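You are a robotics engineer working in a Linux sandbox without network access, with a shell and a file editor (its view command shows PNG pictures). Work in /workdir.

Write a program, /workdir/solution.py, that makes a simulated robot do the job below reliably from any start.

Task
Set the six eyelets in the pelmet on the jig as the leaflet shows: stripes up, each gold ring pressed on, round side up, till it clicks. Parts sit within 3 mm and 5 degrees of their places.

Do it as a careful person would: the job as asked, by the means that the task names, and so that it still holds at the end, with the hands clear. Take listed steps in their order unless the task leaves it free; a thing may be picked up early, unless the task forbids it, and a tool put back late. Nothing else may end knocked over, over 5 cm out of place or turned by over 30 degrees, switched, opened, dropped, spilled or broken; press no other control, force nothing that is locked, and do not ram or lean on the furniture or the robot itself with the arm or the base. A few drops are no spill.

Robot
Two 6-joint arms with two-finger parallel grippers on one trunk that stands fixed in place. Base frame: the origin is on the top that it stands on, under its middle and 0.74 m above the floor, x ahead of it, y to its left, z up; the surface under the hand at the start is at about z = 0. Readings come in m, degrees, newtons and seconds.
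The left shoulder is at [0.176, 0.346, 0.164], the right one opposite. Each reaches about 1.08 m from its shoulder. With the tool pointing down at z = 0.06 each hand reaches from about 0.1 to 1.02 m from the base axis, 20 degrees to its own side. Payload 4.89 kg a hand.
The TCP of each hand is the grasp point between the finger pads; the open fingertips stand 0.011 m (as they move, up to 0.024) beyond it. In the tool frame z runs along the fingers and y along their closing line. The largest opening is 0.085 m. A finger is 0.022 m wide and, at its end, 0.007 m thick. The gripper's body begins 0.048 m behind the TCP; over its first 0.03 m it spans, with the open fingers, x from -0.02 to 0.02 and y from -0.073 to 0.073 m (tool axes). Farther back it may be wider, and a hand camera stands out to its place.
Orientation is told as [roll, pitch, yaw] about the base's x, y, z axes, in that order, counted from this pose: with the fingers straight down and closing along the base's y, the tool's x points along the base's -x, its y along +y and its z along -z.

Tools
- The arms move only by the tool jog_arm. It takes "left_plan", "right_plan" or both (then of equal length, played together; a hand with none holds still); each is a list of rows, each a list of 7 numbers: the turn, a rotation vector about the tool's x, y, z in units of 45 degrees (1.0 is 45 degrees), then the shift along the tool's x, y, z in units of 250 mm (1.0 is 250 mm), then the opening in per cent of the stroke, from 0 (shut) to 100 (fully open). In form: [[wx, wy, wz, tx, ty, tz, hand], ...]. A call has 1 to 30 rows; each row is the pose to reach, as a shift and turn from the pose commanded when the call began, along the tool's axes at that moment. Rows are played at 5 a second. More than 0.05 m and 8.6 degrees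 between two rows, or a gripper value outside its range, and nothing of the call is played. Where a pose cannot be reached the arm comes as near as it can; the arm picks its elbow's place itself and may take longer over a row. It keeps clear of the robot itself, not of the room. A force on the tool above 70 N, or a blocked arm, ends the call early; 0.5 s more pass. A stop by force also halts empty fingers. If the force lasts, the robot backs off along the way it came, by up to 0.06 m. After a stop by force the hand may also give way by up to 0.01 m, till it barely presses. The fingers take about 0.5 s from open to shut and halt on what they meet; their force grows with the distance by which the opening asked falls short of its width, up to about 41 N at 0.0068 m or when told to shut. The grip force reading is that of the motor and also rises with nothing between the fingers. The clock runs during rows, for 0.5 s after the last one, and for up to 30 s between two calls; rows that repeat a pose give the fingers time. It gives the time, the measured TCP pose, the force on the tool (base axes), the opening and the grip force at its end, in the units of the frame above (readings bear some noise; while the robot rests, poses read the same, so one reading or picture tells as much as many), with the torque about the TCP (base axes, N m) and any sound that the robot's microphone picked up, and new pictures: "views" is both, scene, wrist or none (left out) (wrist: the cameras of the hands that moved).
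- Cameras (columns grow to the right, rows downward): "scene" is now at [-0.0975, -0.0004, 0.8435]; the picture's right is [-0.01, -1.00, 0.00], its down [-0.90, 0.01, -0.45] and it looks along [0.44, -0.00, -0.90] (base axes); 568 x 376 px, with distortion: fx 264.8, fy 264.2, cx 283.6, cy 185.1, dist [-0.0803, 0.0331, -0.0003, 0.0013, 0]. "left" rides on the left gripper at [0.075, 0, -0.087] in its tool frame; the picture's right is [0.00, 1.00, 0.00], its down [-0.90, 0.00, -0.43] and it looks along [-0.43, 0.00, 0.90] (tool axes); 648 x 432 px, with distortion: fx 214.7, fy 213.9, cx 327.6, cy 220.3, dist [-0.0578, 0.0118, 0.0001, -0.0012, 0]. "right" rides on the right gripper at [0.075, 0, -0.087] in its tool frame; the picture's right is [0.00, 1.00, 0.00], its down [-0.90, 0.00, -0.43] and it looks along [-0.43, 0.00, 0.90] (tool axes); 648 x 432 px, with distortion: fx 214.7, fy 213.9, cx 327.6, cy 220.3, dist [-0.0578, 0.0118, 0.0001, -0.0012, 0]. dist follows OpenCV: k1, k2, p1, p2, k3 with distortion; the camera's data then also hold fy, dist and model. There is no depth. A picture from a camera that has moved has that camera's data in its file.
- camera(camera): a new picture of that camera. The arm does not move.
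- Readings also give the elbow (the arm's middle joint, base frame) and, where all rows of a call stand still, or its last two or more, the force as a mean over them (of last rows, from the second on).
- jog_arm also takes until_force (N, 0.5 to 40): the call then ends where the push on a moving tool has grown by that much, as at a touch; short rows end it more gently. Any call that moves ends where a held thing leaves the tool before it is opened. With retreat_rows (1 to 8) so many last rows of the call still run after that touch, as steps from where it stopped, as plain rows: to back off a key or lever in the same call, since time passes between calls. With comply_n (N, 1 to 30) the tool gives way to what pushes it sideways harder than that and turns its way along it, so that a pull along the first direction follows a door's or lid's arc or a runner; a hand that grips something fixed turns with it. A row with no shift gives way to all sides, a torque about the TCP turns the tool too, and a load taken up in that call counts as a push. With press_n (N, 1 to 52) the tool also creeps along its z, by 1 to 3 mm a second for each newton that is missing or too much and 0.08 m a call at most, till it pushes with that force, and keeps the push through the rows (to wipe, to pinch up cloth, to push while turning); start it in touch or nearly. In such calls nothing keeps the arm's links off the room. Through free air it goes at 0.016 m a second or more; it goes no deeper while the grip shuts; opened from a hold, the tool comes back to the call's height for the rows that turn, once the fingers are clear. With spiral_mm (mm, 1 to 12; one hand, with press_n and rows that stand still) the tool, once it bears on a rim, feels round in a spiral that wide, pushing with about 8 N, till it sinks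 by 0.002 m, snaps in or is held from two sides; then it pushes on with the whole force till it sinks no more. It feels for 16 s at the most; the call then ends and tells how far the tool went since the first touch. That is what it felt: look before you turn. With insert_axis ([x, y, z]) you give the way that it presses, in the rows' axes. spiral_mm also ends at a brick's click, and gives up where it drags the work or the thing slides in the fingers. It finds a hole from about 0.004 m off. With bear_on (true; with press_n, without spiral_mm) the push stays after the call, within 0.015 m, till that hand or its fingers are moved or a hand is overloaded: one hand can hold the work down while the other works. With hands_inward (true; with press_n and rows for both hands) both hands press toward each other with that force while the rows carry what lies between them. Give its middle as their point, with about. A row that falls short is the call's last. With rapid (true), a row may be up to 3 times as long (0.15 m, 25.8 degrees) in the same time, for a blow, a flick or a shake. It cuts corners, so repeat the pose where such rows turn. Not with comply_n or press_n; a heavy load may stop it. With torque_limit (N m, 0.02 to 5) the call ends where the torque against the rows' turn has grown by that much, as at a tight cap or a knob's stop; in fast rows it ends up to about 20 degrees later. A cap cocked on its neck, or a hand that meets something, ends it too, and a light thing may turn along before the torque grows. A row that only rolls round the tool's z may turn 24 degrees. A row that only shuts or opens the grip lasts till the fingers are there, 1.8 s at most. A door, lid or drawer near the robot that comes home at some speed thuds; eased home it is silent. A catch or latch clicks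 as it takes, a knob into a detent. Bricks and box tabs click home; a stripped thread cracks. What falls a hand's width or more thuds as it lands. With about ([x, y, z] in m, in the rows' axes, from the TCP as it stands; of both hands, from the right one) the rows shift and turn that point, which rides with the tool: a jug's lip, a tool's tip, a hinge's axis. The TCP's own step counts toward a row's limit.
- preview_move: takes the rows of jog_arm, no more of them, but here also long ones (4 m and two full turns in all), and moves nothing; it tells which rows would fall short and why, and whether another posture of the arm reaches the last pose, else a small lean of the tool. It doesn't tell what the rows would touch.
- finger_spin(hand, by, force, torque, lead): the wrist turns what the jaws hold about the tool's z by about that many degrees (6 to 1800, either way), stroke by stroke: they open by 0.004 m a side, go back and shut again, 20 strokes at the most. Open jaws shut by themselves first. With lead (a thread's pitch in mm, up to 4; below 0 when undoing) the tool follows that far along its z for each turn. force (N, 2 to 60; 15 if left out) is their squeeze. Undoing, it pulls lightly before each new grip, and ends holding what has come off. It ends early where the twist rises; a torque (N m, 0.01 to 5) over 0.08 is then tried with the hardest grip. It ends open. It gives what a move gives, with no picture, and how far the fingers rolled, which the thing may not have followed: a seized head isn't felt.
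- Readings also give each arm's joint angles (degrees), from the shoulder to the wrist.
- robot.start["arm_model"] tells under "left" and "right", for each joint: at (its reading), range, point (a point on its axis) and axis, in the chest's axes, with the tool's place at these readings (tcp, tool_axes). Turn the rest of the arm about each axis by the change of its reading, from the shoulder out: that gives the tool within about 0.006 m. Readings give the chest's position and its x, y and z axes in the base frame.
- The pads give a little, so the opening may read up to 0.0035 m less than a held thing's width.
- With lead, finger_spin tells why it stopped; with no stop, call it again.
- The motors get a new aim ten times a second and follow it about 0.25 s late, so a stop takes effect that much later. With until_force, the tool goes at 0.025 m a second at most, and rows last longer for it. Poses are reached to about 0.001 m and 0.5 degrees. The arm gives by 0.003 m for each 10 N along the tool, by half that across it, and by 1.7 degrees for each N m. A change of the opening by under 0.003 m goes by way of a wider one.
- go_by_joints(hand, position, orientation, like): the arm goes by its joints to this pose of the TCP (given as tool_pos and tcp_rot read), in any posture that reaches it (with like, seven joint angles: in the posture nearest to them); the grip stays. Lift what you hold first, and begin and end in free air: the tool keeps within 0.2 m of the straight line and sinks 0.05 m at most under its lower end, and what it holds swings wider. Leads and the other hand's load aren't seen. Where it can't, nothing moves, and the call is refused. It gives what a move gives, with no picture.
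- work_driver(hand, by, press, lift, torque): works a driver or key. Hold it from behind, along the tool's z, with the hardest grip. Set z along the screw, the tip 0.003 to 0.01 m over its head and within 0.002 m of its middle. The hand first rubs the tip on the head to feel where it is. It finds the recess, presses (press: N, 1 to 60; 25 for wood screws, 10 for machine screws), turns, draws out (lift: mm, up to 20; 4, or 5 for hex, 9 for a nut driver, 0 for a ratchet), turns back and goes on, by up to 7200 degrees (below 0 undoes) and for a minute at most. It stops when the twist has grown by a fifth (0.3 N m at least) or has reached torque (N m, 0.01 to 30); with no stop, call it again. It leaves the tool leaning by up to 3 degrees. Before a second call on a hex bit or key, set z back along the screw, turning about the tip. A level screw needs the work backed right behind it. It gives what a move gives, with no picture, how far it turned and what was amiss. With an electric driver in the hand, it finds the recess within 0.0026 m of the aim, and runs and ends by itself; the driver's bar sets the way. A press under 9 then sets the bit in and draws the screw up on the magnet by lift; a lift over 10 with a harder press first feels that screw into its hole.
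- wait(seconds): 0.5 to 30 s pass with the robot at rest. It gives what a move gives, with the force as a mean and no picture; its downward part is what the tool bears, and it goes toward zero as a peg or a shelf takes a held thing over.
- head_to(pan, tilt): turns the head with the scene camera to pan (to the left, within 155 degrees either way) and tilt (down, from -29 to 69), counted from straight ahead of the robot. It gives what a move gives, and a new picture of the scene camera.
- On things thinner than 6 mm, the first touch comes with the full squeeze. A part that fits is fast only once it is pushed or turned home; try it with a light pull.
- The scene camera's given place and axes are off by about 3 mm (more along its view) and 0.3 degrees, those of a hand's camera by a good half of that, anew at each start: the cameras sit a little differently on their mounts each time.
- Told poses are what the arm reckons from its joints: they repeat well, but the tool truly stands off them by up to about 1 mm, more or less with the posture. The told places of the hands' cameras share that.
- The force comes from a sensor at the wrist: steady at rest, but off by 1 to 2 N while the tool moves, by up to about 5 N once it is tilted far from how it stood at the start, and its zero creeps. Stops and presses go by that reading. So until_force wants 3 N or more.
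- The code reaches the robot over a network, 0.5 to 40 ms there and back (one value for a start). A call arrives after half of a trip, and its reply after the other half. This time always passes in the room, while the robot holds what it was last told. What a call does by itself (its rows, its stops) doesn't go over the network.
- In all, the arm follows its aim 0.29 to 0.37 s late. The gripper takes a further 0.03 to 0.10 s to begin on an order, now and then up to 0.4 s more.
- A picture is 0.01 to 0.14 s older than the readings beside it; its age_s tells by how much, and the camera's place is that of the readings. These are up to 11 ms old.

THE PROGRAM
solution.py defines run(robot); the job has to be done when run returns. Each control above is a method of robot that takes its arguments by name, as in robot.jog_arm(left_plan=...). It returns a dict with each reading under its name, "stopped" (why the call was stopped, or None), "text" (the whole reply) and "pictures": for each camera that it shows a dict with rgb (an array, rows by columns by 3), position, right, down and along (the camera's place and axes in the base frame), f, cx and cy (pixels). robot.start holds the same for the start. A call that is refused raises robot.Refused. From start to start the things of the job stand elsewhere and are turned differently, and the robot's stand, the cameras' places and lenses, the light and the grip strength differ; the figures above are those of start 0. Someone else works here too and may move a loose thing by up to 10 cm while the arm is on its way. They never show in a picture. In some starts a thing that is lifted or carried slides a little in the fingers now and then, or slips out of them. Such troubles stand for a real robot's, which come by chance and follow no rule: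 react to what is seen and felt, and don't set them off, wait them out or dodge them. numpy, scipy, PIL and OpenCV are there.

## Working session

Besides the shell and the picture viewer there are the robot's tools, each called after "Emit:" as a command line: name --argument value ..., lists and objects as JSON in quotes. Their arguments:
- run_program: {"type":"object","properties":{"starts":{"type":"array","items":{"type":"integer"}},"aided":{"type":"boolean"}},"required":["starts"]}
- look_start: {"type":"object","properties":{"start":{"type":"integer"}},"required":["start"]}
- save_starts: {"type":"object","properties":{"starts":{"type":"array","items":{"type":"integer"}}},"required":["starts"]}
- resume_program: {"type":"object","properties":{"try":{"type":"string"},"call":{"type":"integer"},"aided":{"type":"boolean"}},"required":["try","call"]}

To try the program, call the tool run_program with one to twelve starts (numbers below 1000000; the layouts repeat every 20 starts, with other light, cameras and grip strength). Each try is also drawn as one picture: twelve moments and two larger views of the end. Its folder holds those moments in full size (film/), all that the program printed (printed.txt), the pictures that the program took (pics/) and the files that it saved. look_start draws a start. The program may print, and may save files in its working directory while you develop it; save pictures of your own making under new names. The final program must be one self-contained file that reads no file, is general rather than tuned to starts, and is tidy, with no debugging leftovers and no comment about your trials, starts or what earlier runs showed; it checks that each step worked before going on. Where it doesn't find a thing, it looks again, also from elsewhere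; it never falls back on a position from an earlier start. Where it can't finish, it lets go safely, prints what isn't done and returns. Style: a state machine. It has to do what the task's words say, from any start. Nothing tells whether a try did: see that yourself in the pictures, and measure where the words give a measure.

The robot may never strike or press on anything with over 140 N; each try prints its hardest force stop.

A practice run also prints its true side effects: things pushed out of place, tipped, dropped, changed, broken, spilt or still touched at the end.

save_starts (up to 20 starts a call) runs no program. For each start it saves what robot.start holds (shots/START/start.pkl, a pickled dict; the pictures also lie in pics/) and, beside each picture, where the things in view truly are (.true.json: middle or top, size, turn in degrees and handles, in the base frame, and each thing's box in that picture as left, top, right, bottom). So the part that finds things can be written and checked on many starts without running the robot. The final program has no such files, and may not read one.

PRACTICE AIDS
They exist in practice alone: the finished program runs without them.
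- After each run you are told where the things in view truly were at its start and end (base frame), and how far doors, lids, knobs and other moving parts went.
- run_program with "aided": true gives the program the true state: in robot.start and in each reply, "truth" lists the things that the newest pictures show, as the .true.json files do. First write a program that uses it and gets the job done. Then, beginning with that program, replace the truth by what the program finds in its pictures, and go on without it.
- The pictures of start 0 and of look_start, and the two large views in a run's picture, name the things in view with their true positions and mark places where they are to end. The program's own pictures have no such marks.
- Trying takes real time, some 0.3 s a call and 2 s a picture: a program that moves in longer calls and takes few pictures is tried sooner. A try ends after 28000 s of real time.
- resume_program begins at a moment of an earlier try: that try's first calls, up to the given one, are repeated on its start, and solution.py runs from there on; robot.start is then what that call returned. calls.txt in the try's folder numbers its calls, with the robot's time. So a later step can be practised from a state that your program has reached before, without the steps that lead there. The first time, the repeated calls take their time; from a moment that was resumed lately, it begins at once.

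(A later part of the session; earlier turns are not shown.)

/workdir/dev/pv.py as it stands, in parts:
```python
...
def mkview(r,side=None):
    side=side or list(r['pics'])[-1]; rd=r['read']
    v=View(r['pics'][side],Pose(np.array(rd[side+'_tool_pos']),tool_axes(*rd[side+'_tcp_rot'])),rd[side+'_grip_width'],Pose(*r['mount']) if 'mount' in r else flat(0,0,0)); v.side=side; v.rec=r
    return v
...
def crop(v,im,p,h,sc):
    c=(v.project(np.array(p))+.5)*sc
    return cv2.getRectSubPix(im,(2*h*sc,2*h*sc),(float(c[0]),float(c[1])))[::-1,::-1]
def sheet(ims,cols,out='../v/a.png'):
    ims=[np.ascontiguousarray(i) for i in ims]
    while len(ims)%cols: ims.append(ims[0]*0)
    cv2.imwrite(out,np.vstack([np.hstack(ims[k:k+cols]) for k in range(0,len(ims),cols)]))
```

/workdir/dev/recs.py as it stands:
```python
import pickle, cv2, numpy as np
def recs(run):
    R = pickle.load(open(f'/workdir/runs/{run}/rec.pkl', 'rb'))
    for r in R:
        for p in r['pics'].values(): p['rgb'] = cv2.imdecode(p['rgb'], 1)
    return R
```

Emit:
run_program --starts '[1,3]' --aided true

```text
start 1: the program ran to its end; ended at 849 s after 512 calls; force stops 0; side effects: none; picture: runs/027_start1/film.png
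truly, at the start (base frame, m): buckram strip middle [0.414, 0.257, 0.025], turned -93.0 degrees; striped pelmet middle [0.409, -0.215, 0.026], turned -90.0 degrees; eyelet collar middle [0.216, 0.39, 0.014], turned -90.0 degrees; eyelet collar middle [0.216, 0.317, 0.014], turned -90.0 degrees; eyelet collar middle [0.288, 0.463, 0.014], turned -90.0 degrees; eyelet collar middle [0.288, 0.39, 0.014], turned -90.0 degrees; eyelet collar middle [0.288, 0.317, 0.014], turned -90.0 degrees; eyelet ring middle [0.198, -0.301, 0.009], turned -86.0 degrees; eyelet ring middle [0.202, -0.374, 0.009], turned -86.0 degrees; eyelet ring middle [0.207, -0.447, 0.009], turned -86.0 degrees; eyelet ring middle [0.27, -0.297, 0.009], turned -86.0 degrees; eyelet ring middle [0.274, -0.37, 0.009], turned -86.0 degrees; eyelet ring middle [0.279, -0.443, 0.009], turned -86.0 degrees; leaflet middle [0.588, 0.05, 0.133], turned -90.0 degrees; pelmet rest middle [0.41, -0.215, 0.012], turned -90.0 degrees; buckram rest middle [0.414, 0.257, 0.012], turned -93.0 degrees
truly, at the end (base frame, m): buckram strip middle [0.27, 0.01, 0.029], turned -90.0 degrees; striped pelmet middle [0.242, 0.01, 0.031], turned -90.0 degrees; eyelet collar middle [0.27, 0.186, 0.029], turned -115.0 degrees; eyelet collar middle [0.27, 0.045, 0.029], turned -81.0 degrees; eyelet collar middle [0.27, -0.095, 0.029], turned -107.0 degrees; eyelet collar middle [0.269, 0.115, 0.029], turned -121.0 degrees; eyelet collar middle [0.27, -0.025, 0.029], turned -93.0 degrees; eyelet collar middle [0.269, -0.165, 0.029], turned -99.0 degrees; eyelet ring middle [0.243, -0.236, 0.017], turned 21.0 degrees; eyelet ring middle [0.27, -0.025, 0.037], turned -47.0 degrees; eyelet ring middle [0.27, 0.186, 0.037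], turned -94.0 degrees; eyelet ring middle [0.27, -0.095, 0.037], turned -66.0 degrees; buckram rest middle [0.414, 0.257, 0.012], turned -93.0 degrees; back ring tray middle [0.252, 0.39, 0.005], turned -90.0 degrees; front ring tray middle [0.238, -0.372, 0.005], turned -86.0 degrees; pelmet rest middle [0.411, -0.206, 0.012], turned -90.0 degrees
drop collar1 16/17 []; call 23 collar 1: the left hand was stopped: left
drop collar2 4/15 [([0.215, 0.253, 0.021], -126.0, 39)]; call 35 collar 2: the left hand was stopped: left
drop collar3 11/15 [([0.272, 0.065, 0.034], -104.0, 0)]; call 60 collar 3: the left hand was stopped: left
drop collar4 6/13 [([0.237, 0.261, 0.026], -94.0, 23)]; call 84 collar 4: the left hand was stopped: left
drop collar5 5/13 []; call 108 collar 5: the left hand was stopped: left
drop collar6 6/12 []; call 133 collar 6: the left hand was stopped: left
drop strip 12/14 [([0.281, 0.01, 0.039], -90.0, 1)]; call 161 strip: the left hand was stopped: left
drop pelmet 6/13 [([0.397, -0.047, 0.026], -90.0, 0)]; call 195 pelmet: the right hand was stopped: left
call 206 pelmet: something is in the way of the fingers
drop ring6 12/17 [([0.269, 0.062, 0.041], -85.0, 10)]; call 239 ring 6: the right hand was stopped: left
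drop ring5 10/15 [([0.249, -0.011, 0.04], -96.0, 9)]; call 272 ring 5: the right hand was stopped: left
drop ring4 9/15 [([0.272, -0.128, 0.04], -75.0, 8)]; call 297 ring 4: the right hand was stopped: left
drop ring3 6/13 [([0.234, -0.256, 0.012], 67.0, 159)]; call 330 ring 3: the right hand was stopped: left
call 338 ring 3: the fingers met something on the way down
call 348 ring 3: the fingers did not close on it
call 359 ring 3: the fingers did not close on it
drop ring2 10/13 [([0.227, -0.249, 0.01], 68.0, 164), ([0.269, -0.141, 0.04], -56.0, 9)]; call 389 ring 2: the right hand was stopped: left
call 421 ring 1: the fingers did not close on it
drop ring1 5/10 [([0.243, -0.236, 0.017], 21.0, 140)]; call 432 ring 1: the right hand was stopped: left
call 444 ring 1: none is in sight
call 456 ring 1: none is in sight
call 468 ring 1: none is in sight
call 480 ring 1: none is in sight
call 492 ring 1: none is in sight
call 504 ring 1: none is in sight
Not done: ring 1, check of the rings
END t 848.5 calls 512 finished False {('collar 2', 'fetch'): 2, ('collar 3', 'fetch'): 2, ('collar 4', 'fetch'): 2, ('collar 5', 'fetch'): 2, ('collar 6', 'fetch'): 2, ('strip', 'fetch'): 5, ('pelmet', 'fetch'): 3, ('pelmet', 'setback'): 2, ('ring 6', 'fetch'): 2, ('ring 6', 'press'): 1, ('ring 5', 'fetch'): 2, ('ring 4', 'fetch'): 2, ('ring 4', 'press'): 1, ('ring 3', 'fetch'): 5, ('ring 3', 'setback'): 4, ('ring 3', 'empty'): 2, ('ring 2', 'fetch'): 2, ('ring 2', 'press'): 1, ('ring 1', 'fetch'): 9, ('ring 1', 'setback'): 8}

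start 3: the program ran to its end; ended at 703 s after 456 calls; force stops 0; side effects: none; picture: runs/027_start3/film.png
truly, at the start (base frame, m): buckram strip middle [0.41, 0.235, 0.025], turned -90.0 degrees; striped pelmet middle [0.419, -0.259, 0.026], turned -92.0 degrees; eyelet collar middle [0.211, 0.458, 0.014], turned -89.0 degrees; eyelet collar middle [0.213, 0.385, 0.014], turned -89.0 degrees; eyelet collar middle [0.214, 0.312, 0.014], turned -89.0 degrees; eyelet collar middle [0.283, 0.459, 0.014], turned -89.0 degrees; eyelet collar middle [0.285, 0.386, 0.014], turned -89.0 degrees; eyelet collar middle [0.286, 0.313, 0.014], turned -89.0 degrees; eyelet ring middle [0.213, -0.304, 0.009], turned -93.0 degrees; eyelet ring middle [0.209, -0.377, 0.009], turned -93.0 degrees; eyelet ring middle [0.204, -0.45, 0.009], turned -93.0 degrees; eyelet ring middle [0.284, -0.308, 0.009], turned -93.0 degrees; eyelet ring middle [0.28, -0.381, 0.009], turned -93.0 degrees; eyelet ring middle [0.276, -0.454, 0.009], turned -93.0 degrees; leaflet middle [0.611, -0.033, 0.133], turned -89.0 degrees; buckram rest middle [0.41, 0.235, 0.012], turned -90.0 degrees
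truly, at the end (base frame, m): buckram strip middle [0.27, 0.01, 0.029], turned -90.0 degrees; striped pelmet middle [0.243, 0.01, 0.031], turned -90.0 degrees; eyelet collar middle [0.271, 0.184, 0.029], turned -123.0 degrees; eyelet collar middle [0.27, 0.045, 0.029], turned -96.0 degrees; eyelet collar middle [0.269, -0.166, 0.029], turned -82.0 degrees; eyelet collar middle [0.271, 0.115, 0.029], turned -117.0 degrees; eyelet collar middle [0.271, -0.095, 0.029], turned -90.0 degrees; eyelet collar middle [0.27, -0.025, 0.029], turned -87.0 degrees; eyelet ring middle [0.271, 0.184, 0.037], turned -101.0 degrees; eyelet ring middle [0.27, -0.025, 0.037], turned -82.0 degrees; eyelet ring middle [0.269, -0.166, 0.037], turned -52.0 degrees; eyelet ring middle [0.271, 0.115, 0.037], turned -86.0 degrees; eyelet ring middle [0.27, 0.045, 0.037], turned -85.0 degrees; eyelet ring middle [0.271, -0.095, 0.037], turned -111.0 degrees; pelmet rest middle [0.42, -0.262, 0.012], turned -92.0 degrees; back ring tray middle [0.249, 0.385, 0.005], turned -89.0 degrees
drop collar1 11/16 [([0.27, -0.034, 0.032], -98.0, 8)]; call 23 collar 1: the left hand was stopped: left
drop collar2 11/17 [([0.274, 0.068, 0.034], -100.0, 0), ([0.27, -0.034, 0.032], -98.0, 8)]; call 48 collar 2: the left hand was stopped: left
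drop collar3 4/5 []; call 71 collar 3: the left hand was stopped: left
drop collar4 10/13 [([0.27, 0.053, 0.032], -105.0, 8)]; call 83 collar 4: the left hand was stopped: left
drop collar5 9/13 [([0.272, 0.203, 0.034], -125.0, 0)]; call 107 collar 5: the left hand was stopped: left
drop collar6 10/12 [([0.27, 0.195, 0.032], -133.0, 8)]; call 131 collar 6: the left hand was stopped: left
drop strip 7/13 [([0.406, 0.02, 0.027], -90.0, 1)]; call 163 strip: the left hand was stopped: left
drop pelmet 4/14 [([0.409, -0.147, 0.026], -91.0, 0)]; call 198 pelmet: the right hand was stopped: left
call 209 pelmet: something is in the way of the fingers
drop ring6 6/17 [([0.227, -0.177, 0.037], -93.0, 0)]; call 249 ring 6: the right hand was stopped: left
drop ring5 11/15 [([0.274, 0.021, 0.04], -91.0, 9)]; call 274 ring 5: the right hand was stopped: left
call 283 ring 5: the right hand was stopped: stopped in row 3 (right hand): the held thing left the tool; the commanded pose is now the measured one
drop ring4 12/15 [([0.271, -0.013, 0.041], -74.0, 10)]; call 316 ring 4: the right hand was stopped: left
drop ring3 12/13 []; call 349 ring 3: the right hand was stopped: left
drop ring2 9/14 [([0.271, -0.236, 0.017], -48.0, 39)]; call 369 ring 2: the right hand was stopped: left
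call 376 ring 2: it is no longer where it was seen
call 383 ring 2: it is no longer where it was seen
call 390 ring 2: it is no longer where it was seen
call 397 ring 2: it is no longer where it was seen
call 408 ring 2: the fingers did not close on it
drop ring1 1/12 []; call 434 ring 1: the right hand was stopped: left
END t 703.0 calls 456 finished True {('collar 1', 'fetch'): 2, ('collar 2', 'fetch'): 2, ('collar 4', 'fetch'): 2, ('collar 5', 'fetch'): 2, ('collar 6', 'fetch'): 2, ('strip', 'fetch'): 2, ('pelmet', 'fetch'): 3, ('pelmet', 'setback'): 2, ('ring 6', 'fetch'): 2, ('ring 5', 'fetch'): 3, ('ring 5', 'setback'): 2, ('ring 5', 'press'): 1, ('ring 4', 'fetch'): 2, ('ring 4', 'press'): 1, ('ring 3', 'press'): 1, ('ring 2', 'fetch'): 7, ('ring 2', 'setback'): 6, ('ring 1', 'fetch'): 2}
```

```bash
cd /workdir/dev; cat > t11.py <<'EOF'
from pv import *
R=recs('027_start1'); ims=[]; up=[]
for i,r in enumerate(R):
    if r['tag'].startswith(('pick_part:ring','set_part:ring')) and r['truth']:
        v=mkview(r)
        for t in r['truth']:
            if t['name']=='eyelet ring' and np.linalg.norm((v.tool.p-t['centre'])[:2])<.03 and not (abs(t['centre'][2]-.037)<.001):
                im=cv2.resize(np.clip(v.rgb[...,::-1]*1.1,0,255).astype(np.uint8),None,fx=3,fy=3,interpolation=cv2.INTER_CUBIC); c=crop(v,im,t['centre'],48,3).copy()
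                cv2.putText(c,f"{r['n']} tilt {t['tilt']}",(4,20),0,.6,(0,255,255),2); (ims if t['tilt']>90 else up).append(c)
sheet(ims[:6]+up[:4],5)
EOF
python t11.py
```

```text
(no output)
```

View /workdir/v/a.png

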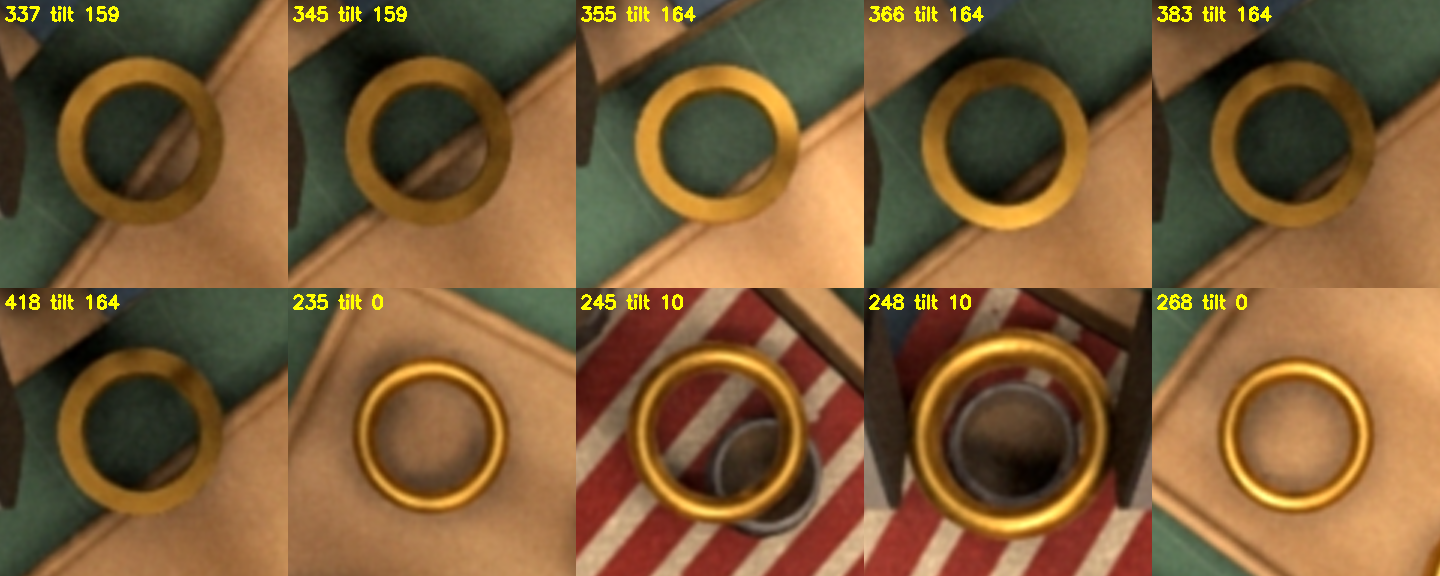

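```bash
cd /workdir && cat src/build.sh && wc src/*.py && cat src/p1.py
```

```text
#!/bin/bash
cd /workdir/src
if [ "$1" = final ]; then cat p1.py p2.py | grep -v "fit.last" > ../solution.py; else cat p1.py p2.py harness.py $2 > ../solution.py; fi
python -c "import ast;ast.parse(open('/workdir/solution.py').read())"
   20   144  1200 src/f1.py
   21   159  1297 src/f2.py
   56   404  3585 src/harness.py
  390  2373 18418 src/p1.py
  666  3410 30558 src/p2.py
   15   104   906 src/x1.py
   14    87  1000 src/x2.py
   27   173  1618 src/x3.py
 1209  6854 58582 total
"""Sets the six eyelets of the pelmet on its jig.

As the leaflet shows: a grey collar into each pocket, the buckram strip over their barrels, the striped pelmet over
that, and a gold ring pressed on to each barrel till it clicks. Everything is found with the hand cameras.
Lengths are in metres and angles in degrees.
"""
import math
from dataclasses import dataclass
from enum import Enum, auto

import cv2
import numpy as np
from scipy import ndimage
from scipy.spatial.transform import Rotation

UP = np.array([0.0, 0.0, 1.0])
HOLE_Y = 0.07 * (np.arange(6) - 2.5)


def unit(v):
    return v / np.linalg.norm(v, axis=-1, keepdims=True)


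def turn(rotvec):
    return Rotation.from_rotvec(rotvec).as_matrix()


def rotation_vector(matrix):
    return Rotation.from_matrix(matrix).as_rotvec()


def ramp(x, lo, hi):
    """0 at lo, 1 at hi, linear between them."""
    return np.clip((x - lo) / (hi - lo), 0.0, 1.0)


def tool_axes(roll=0.0, pitch=0.0, yaw=0.0):
    return Rotation.from_euler("xyz", [roll, pitch, yaw], degrees=True).as_matrix() @ np.diag([-1.0, 1.0, -1.0])


def tip_length(opening):
    """How far the fingertips stand beyond the TCP at this opening."""
    return math.sqrt(0.0575 ** 2 - (opening / 2 - 0.0055) ** 2) - 0.033


@dataclass
class Pose:
    p: np.ndarray
    r: np.ndarray

    def __call__(self, local):
        return np.asarray(local) @ self.r.T + self.p

    def local(self, points):
        return (np.asarray(points) - self.p) @ self.r

    def __matmul__(self, other):
        return Pose(self(other.p), self.r @ other.r)

    def raised(self, height):
        return Pose(self.p + height * UP, self.r)

    def inverse(self):
        return Pose(-self.p @ self.r, self.r.T)

    def apart(self, other):
        """The level distance to another pose."""
        return float(np.linalg.norm((self.p - other.p)[:2]))

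    @property
    def yaw(self):
        return math.degrees(math.atan2(-self.r[0, 1], self.r[1, 1]))

    @property
    def tilt(self):
        return math.degrees(math.acos(min(1.0, self.r[2, 2])))


def flat(x, y, z, yaw=0.0):
    return Pose(np.array([x, y, z], float), turn(UP * math.radians(yaw)))


class View:
    """A hand camera's picture: where it was taken, and what each pixel is made of."""

    def __init__(self, picture, tool, opening, mount):
        self.rgb = cv2.GaussianBlur(np.asarray(picture["rgb"], np.float32), (0, 0), 0.6)
        axes = np.column_stack([picture["right"], picture["down"], picture["along"]])
        self.told = Pose(np.array(picture["position"], float), Rotation.from_matrix(axes).as_matrix())
        self.camera = self.told
        self.tool = tool
        self.focal = np.array([picture["f"], picture.get("fy", picture["f"])])
        self.middle = np.array([picture["cx"], picture["cy"]])
        self.dist = picture.get("dist", (0.0,) * 5)
        self.maps = self.materials()
        self.maps["clear"] = self.clear_of_hand(opening)
        self.camera = self.told @ mount

    def materials(self):
        red, green, blue = np.log(self.rgb + 4).transpose(2, 0, 1)
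        r, b = red - green, green - blue
        mat = (r < -0.1) & (b > 0.12)
        if mat.sum() > 5000:
            r, b = r - np.median(r[mat]) - 0.22, b - np.median(b[mat]) + 0.26
        light = self.rgb.mean(2)
        glare = np.percentile(light, 97)
        warm = ramp(r + 0.3 * ramp(light, 0.5 * glare, 0.8 * glare), -0.03, 0.28)
        neutral = ramp(b, -0.02, 0.04) * ramp(b, 0.32, 0.22) * ramp(r, -0.08, 0.0) * ramp(r, 0.42, 0.3)
        maps = {
            "blue": ramp(b, 0.05, -0.02),
            "wood": ramp(b, 0.16, 0.26) * ramp(b, 0.7, 0.55) * ramp(r, 0.0, 0.1) * ramp(r, 0.6, 0.45),
            "gold": np.maximum(ramp(b - 0.7 * r, 0.24, 0.38), ramp(b - 1.3 * r, 0.08, 0.16)) * ramp(r, -0.06, 0.02),
            "red": ramp(r - b, 0.15, 0.4),
            "grey": neutral * ramp(light, 0.95 * glare, 0.8 * glare),
            "white": neutral * ramp(light, 0.45 * glare, 0.6 * glare),
            "light": light,
            "yellowness": np.clip(b - r, -0.1, 0.45) * warm,
            "any": np.ones_like(light),
        }
        maps["cloth"] = np.clip(maps["red"] + maps["white"], 0, 1)
        return {name: m.astype(np.float32) for name, m in maps.items()}

    def clear_of_hand(self, opening):
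        """1 where the hand does not hide the view."""
        half, tip = opening / 2 - 0.001, tip_length(opening)
        sections = [(0.0115, half, half + 0.009, tip), (0.0115, half, half + 0.010, tip - 0.030),
                    (0.0115, half, half + 0.028, tip - 0.040), (0.017, 0.008, 0.064, -0.075),
                    (0.020, -0.020, 0.020, -0.052), (0.030, -0.030, 0.030, -0.080)]
        clear = np.ones(self.rgb.shape[:2], np.float32)
        for first in (0, 1, 2, 4):
            for side in (-1, 1):
                corners = [(sx * x, side * y, z) for x, y0, y1, z in sections[first:first + 2]
                           for sx in (-1, 1) for y in (y0, y1)]
                cv2.fillConvexPoly(clear, cv2.convexHull(self.project(self.tool(corners)).astype(np.int32)), 0)
        return clear

    def project(self, points):
        local = self.camera.local(points)
        xy = np.clip(local[..., :2] / np.maximum(local[..., 2:], 1e-3), -2.2, 2.2)
        x, y = xy[..., 0], xy[..., 1]
        k1, k2, p1, p2, k3 = self.dist
        r2 = x * x + y * y
        gain = 1 + r2 * (k1 + r2 * (k2 + r2 * k3))
        bent = np.stack([x * gain + 2 * p1 * x * y + p2 * (r2 + 2 * x * x),
                         y * gain + 2 * p2 * x * y + p1 * (r2 + 2 * y * y)], -1)
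        return (bent * self.focal + self.middle).astype(np.float32)

    def at(self, name, pixels):
        image = self.rgb if name == "rgb" else self.maps[name]
        return cv2.remap(image, pixels, None, cv2.INTER_LINEAR)


@dataclass
class Edge:
    """Points on a part's outline, in the part's frame."""
    points: np.ndarray      # point, height on the wall, xyz
    normals: np.ndarray     # away from the material
    inside: str = None      # what the material looks like (None: unlike what lies beyond)
    outside: str = None     # what lies beyond it (None: unlike the material)
    signal: str = "rgb"     # the picture in which the step is located


def round_edge(profile, centres=((0.0, 0.0),), hole=False, count=48, **looks):
    angle = np.linspace(0, 2 * np.pi, count, endpoint=False)
    out = np.stack([np.cos(angle), np.sin(angle), 0 * angle], 1)
    wall = np.stack([out * radius + UP * z for radius, z in profile], 1)
    points = np.concatenate([wall + [x, y, 0] for x, y in centres])
    return Edge(points, np.tile(-out if hole else out, (len(centres), 1)), **looks)


def straight_edge(start, end, count, **looks):
    """The material lies to the left of the way from start to end."""
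    points = np.linspace(start, end, count + 2)[1:-1]
    normal = unit(np.cross(np.subtract(end, start), UP))
    return Edge(points[:, None], np.tile(normal, (count, 1)), **looks)


def trace(view, edge, pose, span):
    """Look across the edge, up to span, for the step in the picture.

    Gives the points in sight, the way across, how far off the step lies, how sure it is, and a pixel's size.
    """
    walls, normals = pose(edge.points), edge.normals @ pose.r.T
    sight = walls[:, 0] - view.camera.p
    across = unit(np.cross(sight, np.cross(pose.r[:, 2], normals)))
    across *= np.sign(np.sum(across * normals, 1, keepdims=True))
    points = walls[np.arange(len(walls)), np.einsum("nkj,nj->nk", walls, across).argmax(1)]
    pixel = 1e-4 / np.maximum(np.linalg.norm(view.project(points + 1e-4 * across) - view.project(points), axis=1), 0.01)
    reach = int(np.clip(2 * span / np.median(pixel), 3, 40))
    steps = np.arange(-reach - 4, reach + 5) * 0.5
    pixels = view.project(points[:, None] + (steps * pixel[:, None])[..., None] * across[:, None])
    inside = view.at(edge.inside, pixels) if edge.inside else 1 - view.at(edge.outside, pixels)
    outside = view.at(edge.outside, pixels) if edge.outside else 1 - inside
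    signal = view.at(edge.signal, pixels)
    fall = signal[:, 2:-6] - signal[:, 6:-2]
    step = np.linalg.norm(fall, axis=2) if edge.signal == "rgb" else np.maximum(fall, 0)
    gate = inside[:, :-8] * outside[:, 8:]
    rows = np.arange(len(points))
    best = np.clip((step * gate).argmax(1), 1, 2 * reach - 1)
    for _ in range(2):
        best = np.clip(best + np.argmax([step[rows, best + k] for k in (-1, 0, 1)], 0) - 1, 1, 2 * reach - 1)
    before, peak, after = (step[rows, best + k] for k in (-1, 0, 1))
    fine = np.clip(0.5 * (before - after) / np.minimum(before - 2 * peak + after, -1e-6), -0.5, 0.5)
    offset = (best + fine - reach) * 0.5 * pixel
    sure = gate[rows, best] * (peak >= np.maximum(before, after)) * ramp(peak, 0, np.median(peak) / 2 + 1e-6)
    seen = view.at("clear", pixels)[:, reach:reach + 9].min(1) > 0.99
    return points[seen], across[seen], offset[seen], sure[seen], pixel[seen]


@dataclass
class Match:
    pose: Pose
    support: float      # share of the outline in sight that lies on steps in the pictures
    seen: float         # share of the outline that is in sight


def fit(views, edges, guess, slack, span=0.003, calibrate=False):
    """Move the guess until the edges lie on those in the views.

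    slack: how far it may be off in x, y, z (m) and about these axes (degrees).
    With calibrate, the camera's place on its mount is found too.
    """
    stiffness = 1 / np.array([*slack[:3], *np.radians(slack[3:]), *[0.002] * 3, *[0.004] * 3]) ** 2
    state, pose = np.zeros(12), guess
    free = 12 if calibrate else 6
    for reach in (span, span, span / 2, span / 3, 0.0, 0.0):
        rows, misses, sures = [], [], []
        for view in views:
            for edge in edges:
                points, across, offset, sure, pixel = trace(view, edge, pose, reach)
                cam = view.camera
                row = np.hstack([across, np.cross(points - pose.p, across),
                                 -across @ cam.r, -np.cross(points - cam.p, across) @ cam.r])
                rows.append(row[:, :free] / pixel[:, None])
                misses.append(offset / pixel)
                sures.append(sure)
        rows, misses, sures = np.concatenate(rows), np.concatenate(misses), np.concatenate(sures)
        change = np.zeros(free)
        for scale in (3.0, 1.5, 0.8, 0.5, 0.5):
            weight = sures / (1 + ((misses - rows @ change) / scale) ** 2)
            change = np.linalg.solve((rows.T * weight) @ rows + np.diag(stiffness[:free]),
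                                     (rows.T * weight) @ misses - (stiffness * state)[:free])
        state[:free] += change
        pose = Pose(guess.p + state[:3], turn(state[3:6]) @ guess.r)
        if calibrate:
            for view in views:
                view.camera = view.told @ Pose(state[6:9], turn(state[9:]))
    good = (sures > 0.25) & (np.abs(misses - rows @ change) < 0.9)
    total = len(views) * sum(len(edge.points) for edge in edges)
    fit.last = rows, misses - rows @ change, sures
    return Match(pose, good.sum() / max(len(good), 1), len(good) / total)


@dataclass
class Shape:
    """How a thing looks. Its frame lies in the middle of its underside; for a row of holes, on that row."""
    name: str
    edges: list
    material: str
    face: object        # (x, y, margin) -> whether that point lies on its top face, grown by the margin
    face_z: float
    radius: float
    yaws: tuple = (0.0,)


def annulus(inner, outer):
    return lambda x, y, margin: (np.hypot(x, y) < outer + margin) & (np.hypot(x, y) > inner - margin)


def holed_plate(near, far, half_length, hole):
    def face(x, y, margin):
        to_hole = np.hypot(x[..., None], y[..., None] - HOLE_Y).min(-1)
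        return (x > near - margin) & (x < far + margin) & (abs(y) < half_length + margin) & (to_hole > hole - margin)
    return face


def border(corners, z, counts, **looks):
    return [straight_edge((*a, z), (*b, z), count, **looks) for a, b, count in zip(corners, corners[1:], counts)]


def scallops(z):
    angle = np.radians(np.linspace(-50, 50, 11))
    arc = np.stack([-0.063 - 0.025 * np.cos(angle), 0.035 * np.sin(angle), z + 0 * angle], 1)
    normals = unit(np.stack([-np.cos(angle) / 0.025, np.sin(angle) / 0.035, 0 * angle], 1))
    points = np.concatenate([arc + [0, y, 0] for y in HOLE_Y])
    return Edge(points[:, None], np.tile(normals, (6, 1)), inside="cloth")


ROW = [(0.0, y) for y in HOLE_Y]
ANY_YAW = tuple(np.arange(-45.0, 46.0, 2.5))
POCKET_WALL = [(0.02285, 0.005), (0.0226, 0.0)]
POCKET = [round_edge(POCKET_WALL, hole=True, outside="wood")]
JIG = Shape("jig", [round_edge(POCKET_WALL, ROW, hole=True, count=36, outside="wood")],
            "blue", holed_plate(-0.035, 0.035, 0.23, 0.023), 0.005, 0.25, ANY_YAW)
BORE = dict(hole=True, inside="any", outside="any", signal="light")
BARREL = [round_edge([(0.01215, 0.0175)], **BORE)]
BARRELS = [round_edge([(0.01215, 0.0175)], ROW, count=36, **BORE)]
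FLANGE_WALL = [(0.02225, 0.0), (0.02225, 0.0063)]
FLANGE = [round_edge(FLANGE_WALL, inside="grey", outside="any")]
COLLAR = Shape("collar", [round_edge(FLANGE_WALL, inside="grey"), *BARREL], "grey", annulus(0.014, 0.022), 0.008, 0.035)
GOLD = dict(inside="gold", outside="any", signal="yellowness")
RING = Shape("ring", [round_edge([(0.0215, 0.0), (0.0218, 0.004), (0.0214, 0.007)], **GOLD),
                      round_edge([(0.0163, 0.0), (0.0155, 0.004), (0.0155, 0.007)], hole=True, **GOLD)],
             "gold", annulus(0.0155, 0.022), 0.005, 0.035)
STRIP = Shape("strip", [round_edge([(0.0157, 0.002), (0.0157, 0.001)], ROW, hole=True, count=30, inside="white"),
                        *border([(0.03, -0.208), (0.03, 0.208), (-0.03, 0.208), (-0.03, -0.208), (0.03, -0.208)],
                                0.0015, (50, 15, 50, 15), inside="white")],
              "white", holed_plate(-0.03, 0.03, 0.208, 0.0155), 0.002, 0.23, ANY_YAW)
PELMET = Shape("pelmet", [round_edge([(0.0155, 0.003), (0.0155, 0.002)], ROW, hole=True, count=30, inside="cloth"),
                          *border([(-0.06, -0.21), (0.033, -0.21), (0.033, 0.21), (-0.06, 0.21)],
                                  0.0025, (15, 60, 15), inside="cloth"), scallops(0.0025)],
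               "stripes", holed_plate(-0.08, 0.033, 0.21, 0.0155), 0.003, 0.245, ANY_YAW)

CELL = 0.003
BENCH = np.stack(np.meshgrid(np.arange(0.06, 0.66, CELL), np.arange(-0.72, 0.72, CELL), indexing="ij"), -1)


def search(view, shape, heights, least=0.3):
    """Poses on the bench at which the view looks like the shape, best first."""
    n = int(shape.radius / CELL)
    x, y = np.mgrid[-n:n + 1, -n:n + 1] * CELL
    layers = []
    for z in heights:
        pixels = view.project(np.dstack([BENCH, np.full(BENCH.shape[:2], z + shape.face_z)]))
        looks = view.at("red" if shape.material == "stripes" else shape.material, pixels)
        if shape.material == "stripes":
            looks = cv2.morphologyEx(looks, cv2.MORPH_CLOSE, np.ones((4, 4), np.uint8))
        layers.append(looks * view.at("clear", pixels))
    scores, labels = [], []
    for yaw in shape.yaws:
        c, s = math.cos(math.radians(yaw)), math.sin(math.radians(yaw))
        on, fringe, around = (shape.face(c * x + s * y, c * y - s * x, margin) for margin in (-0.001, 0.002, 0.012))
        around &= ~fringe
        kernel = (on / on.sum() - around / around.sum()).astype(np.float32)
        for z, layer in zip(heights, layers):
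            scores.append(cv2.filter2D(layer, -1, kernel, borderType=cv2.BORDER_CONSTANT))
            labels.append((z, yaw))
    best, which = np.max(scores, 0), np.argmax(scores, 0)
    peaks = np.argwhere((best == ndimage.maximum_filter(best, 11)) & (best > least))
    peaks = sorted(map(tuple, peaks), key=lambda cell: -best[cell])
    return [flat(*BENCH[cell], *labels[which[cell]]) for cell in peaks]


def along_sight(view, pose, z):
    """The pose slid along the line of sight to this height."""
    sight = pose.p - view.camera.p
    return Pose(view.camera.p + sight * (z - view.camera.p[2]) / sight[2], pose.r)


def fit_round(view, shape, guess):
    """A collar or a ring near the guess. It is taken to be tilted only where that fits clearly better."""
    def best(matches):
        return max(matches, key=lambda match: match.support)

    level, tilted = (0.01, 0.01, 0.005, 0.1, 0.1, 0.01), (0.01, 0.01, 0.006, 10, 10, 0.01)
    rims = [fit([view], shape.edges[:1] if shape is COLLAR else shape.edges, along_sight(view, guess, z), level, 0.005)
            for z in (0.004, 0.021, 0.034)]
    match = best(fit([view], shape.edges, rim.pose, level, 0.001) for rim in rims)
    if match.support > (0.8 if shape is COLLAR else 0.68):
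        return match
    seeds = [match.pose] + [along_sight(view, guess, z) @ flat(0, 0, shape.face_z, azimuth)
                            @ Pose(np.zeros(3), turn([tilt, 0, 0])) @ flat(0, 0, -shape.face_z)
                            for z, tilt in ((0.012, 0.6), (0.03, 0.25)) for azimuth in range(0, 360, 45)]
    leaning = best(fit([view], shape.edges, seed, tilted, 0.004) for seed in seeds)
    leaning = fit([view], shape.edges, leaning.pose, tilted, 0.002)
    return leaning if leaning.support > max(match.support + 0.12, 0.75) else match


def find_round(view, shape, least=0.65):
    """The collars or rings that the view shows, with at least this support."""
    found = []
    for guess in search(view, shape, (0.003, 0.027), least=0.45)[:14]:
        match = fit_round(view, shape, guess)
        pose = match.pose if match.pose.p[2] > 0 else along_sight(view, match.pose, 0.0)
        if match.support > least and match.seen > 0.6 and -0.006 < match.pose.p[2] < 0.055:
            if all(pose.apart(other) > 0.01 for other in found):
                found.append(pose)
    return found


def find_row(view, shape, heights):
    """The jig, strip or pelmet, if the view shows it."""
    slack = (0.01, 0.01, 0.01, 5, 6, 3)
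    tries = [fit([view], shape.edges, guess @ Pose(np.zeros(3), turn([0, pitch, 0])), slack, 0.006)
             for guess in search(view, shape, heights)[:3] for pitch in (0.0, -0.35, 0.35)]
    tries = [match for match in tries if match.support > 0.5 and match.seen > 0.6]
    if not tries:
        return None
    best = max(tries, key=lambda match: match.support * match.seen - 0.003 * match.pose.tilt)
    return fit([view], shape.edges, best.pose, slack).pose
```

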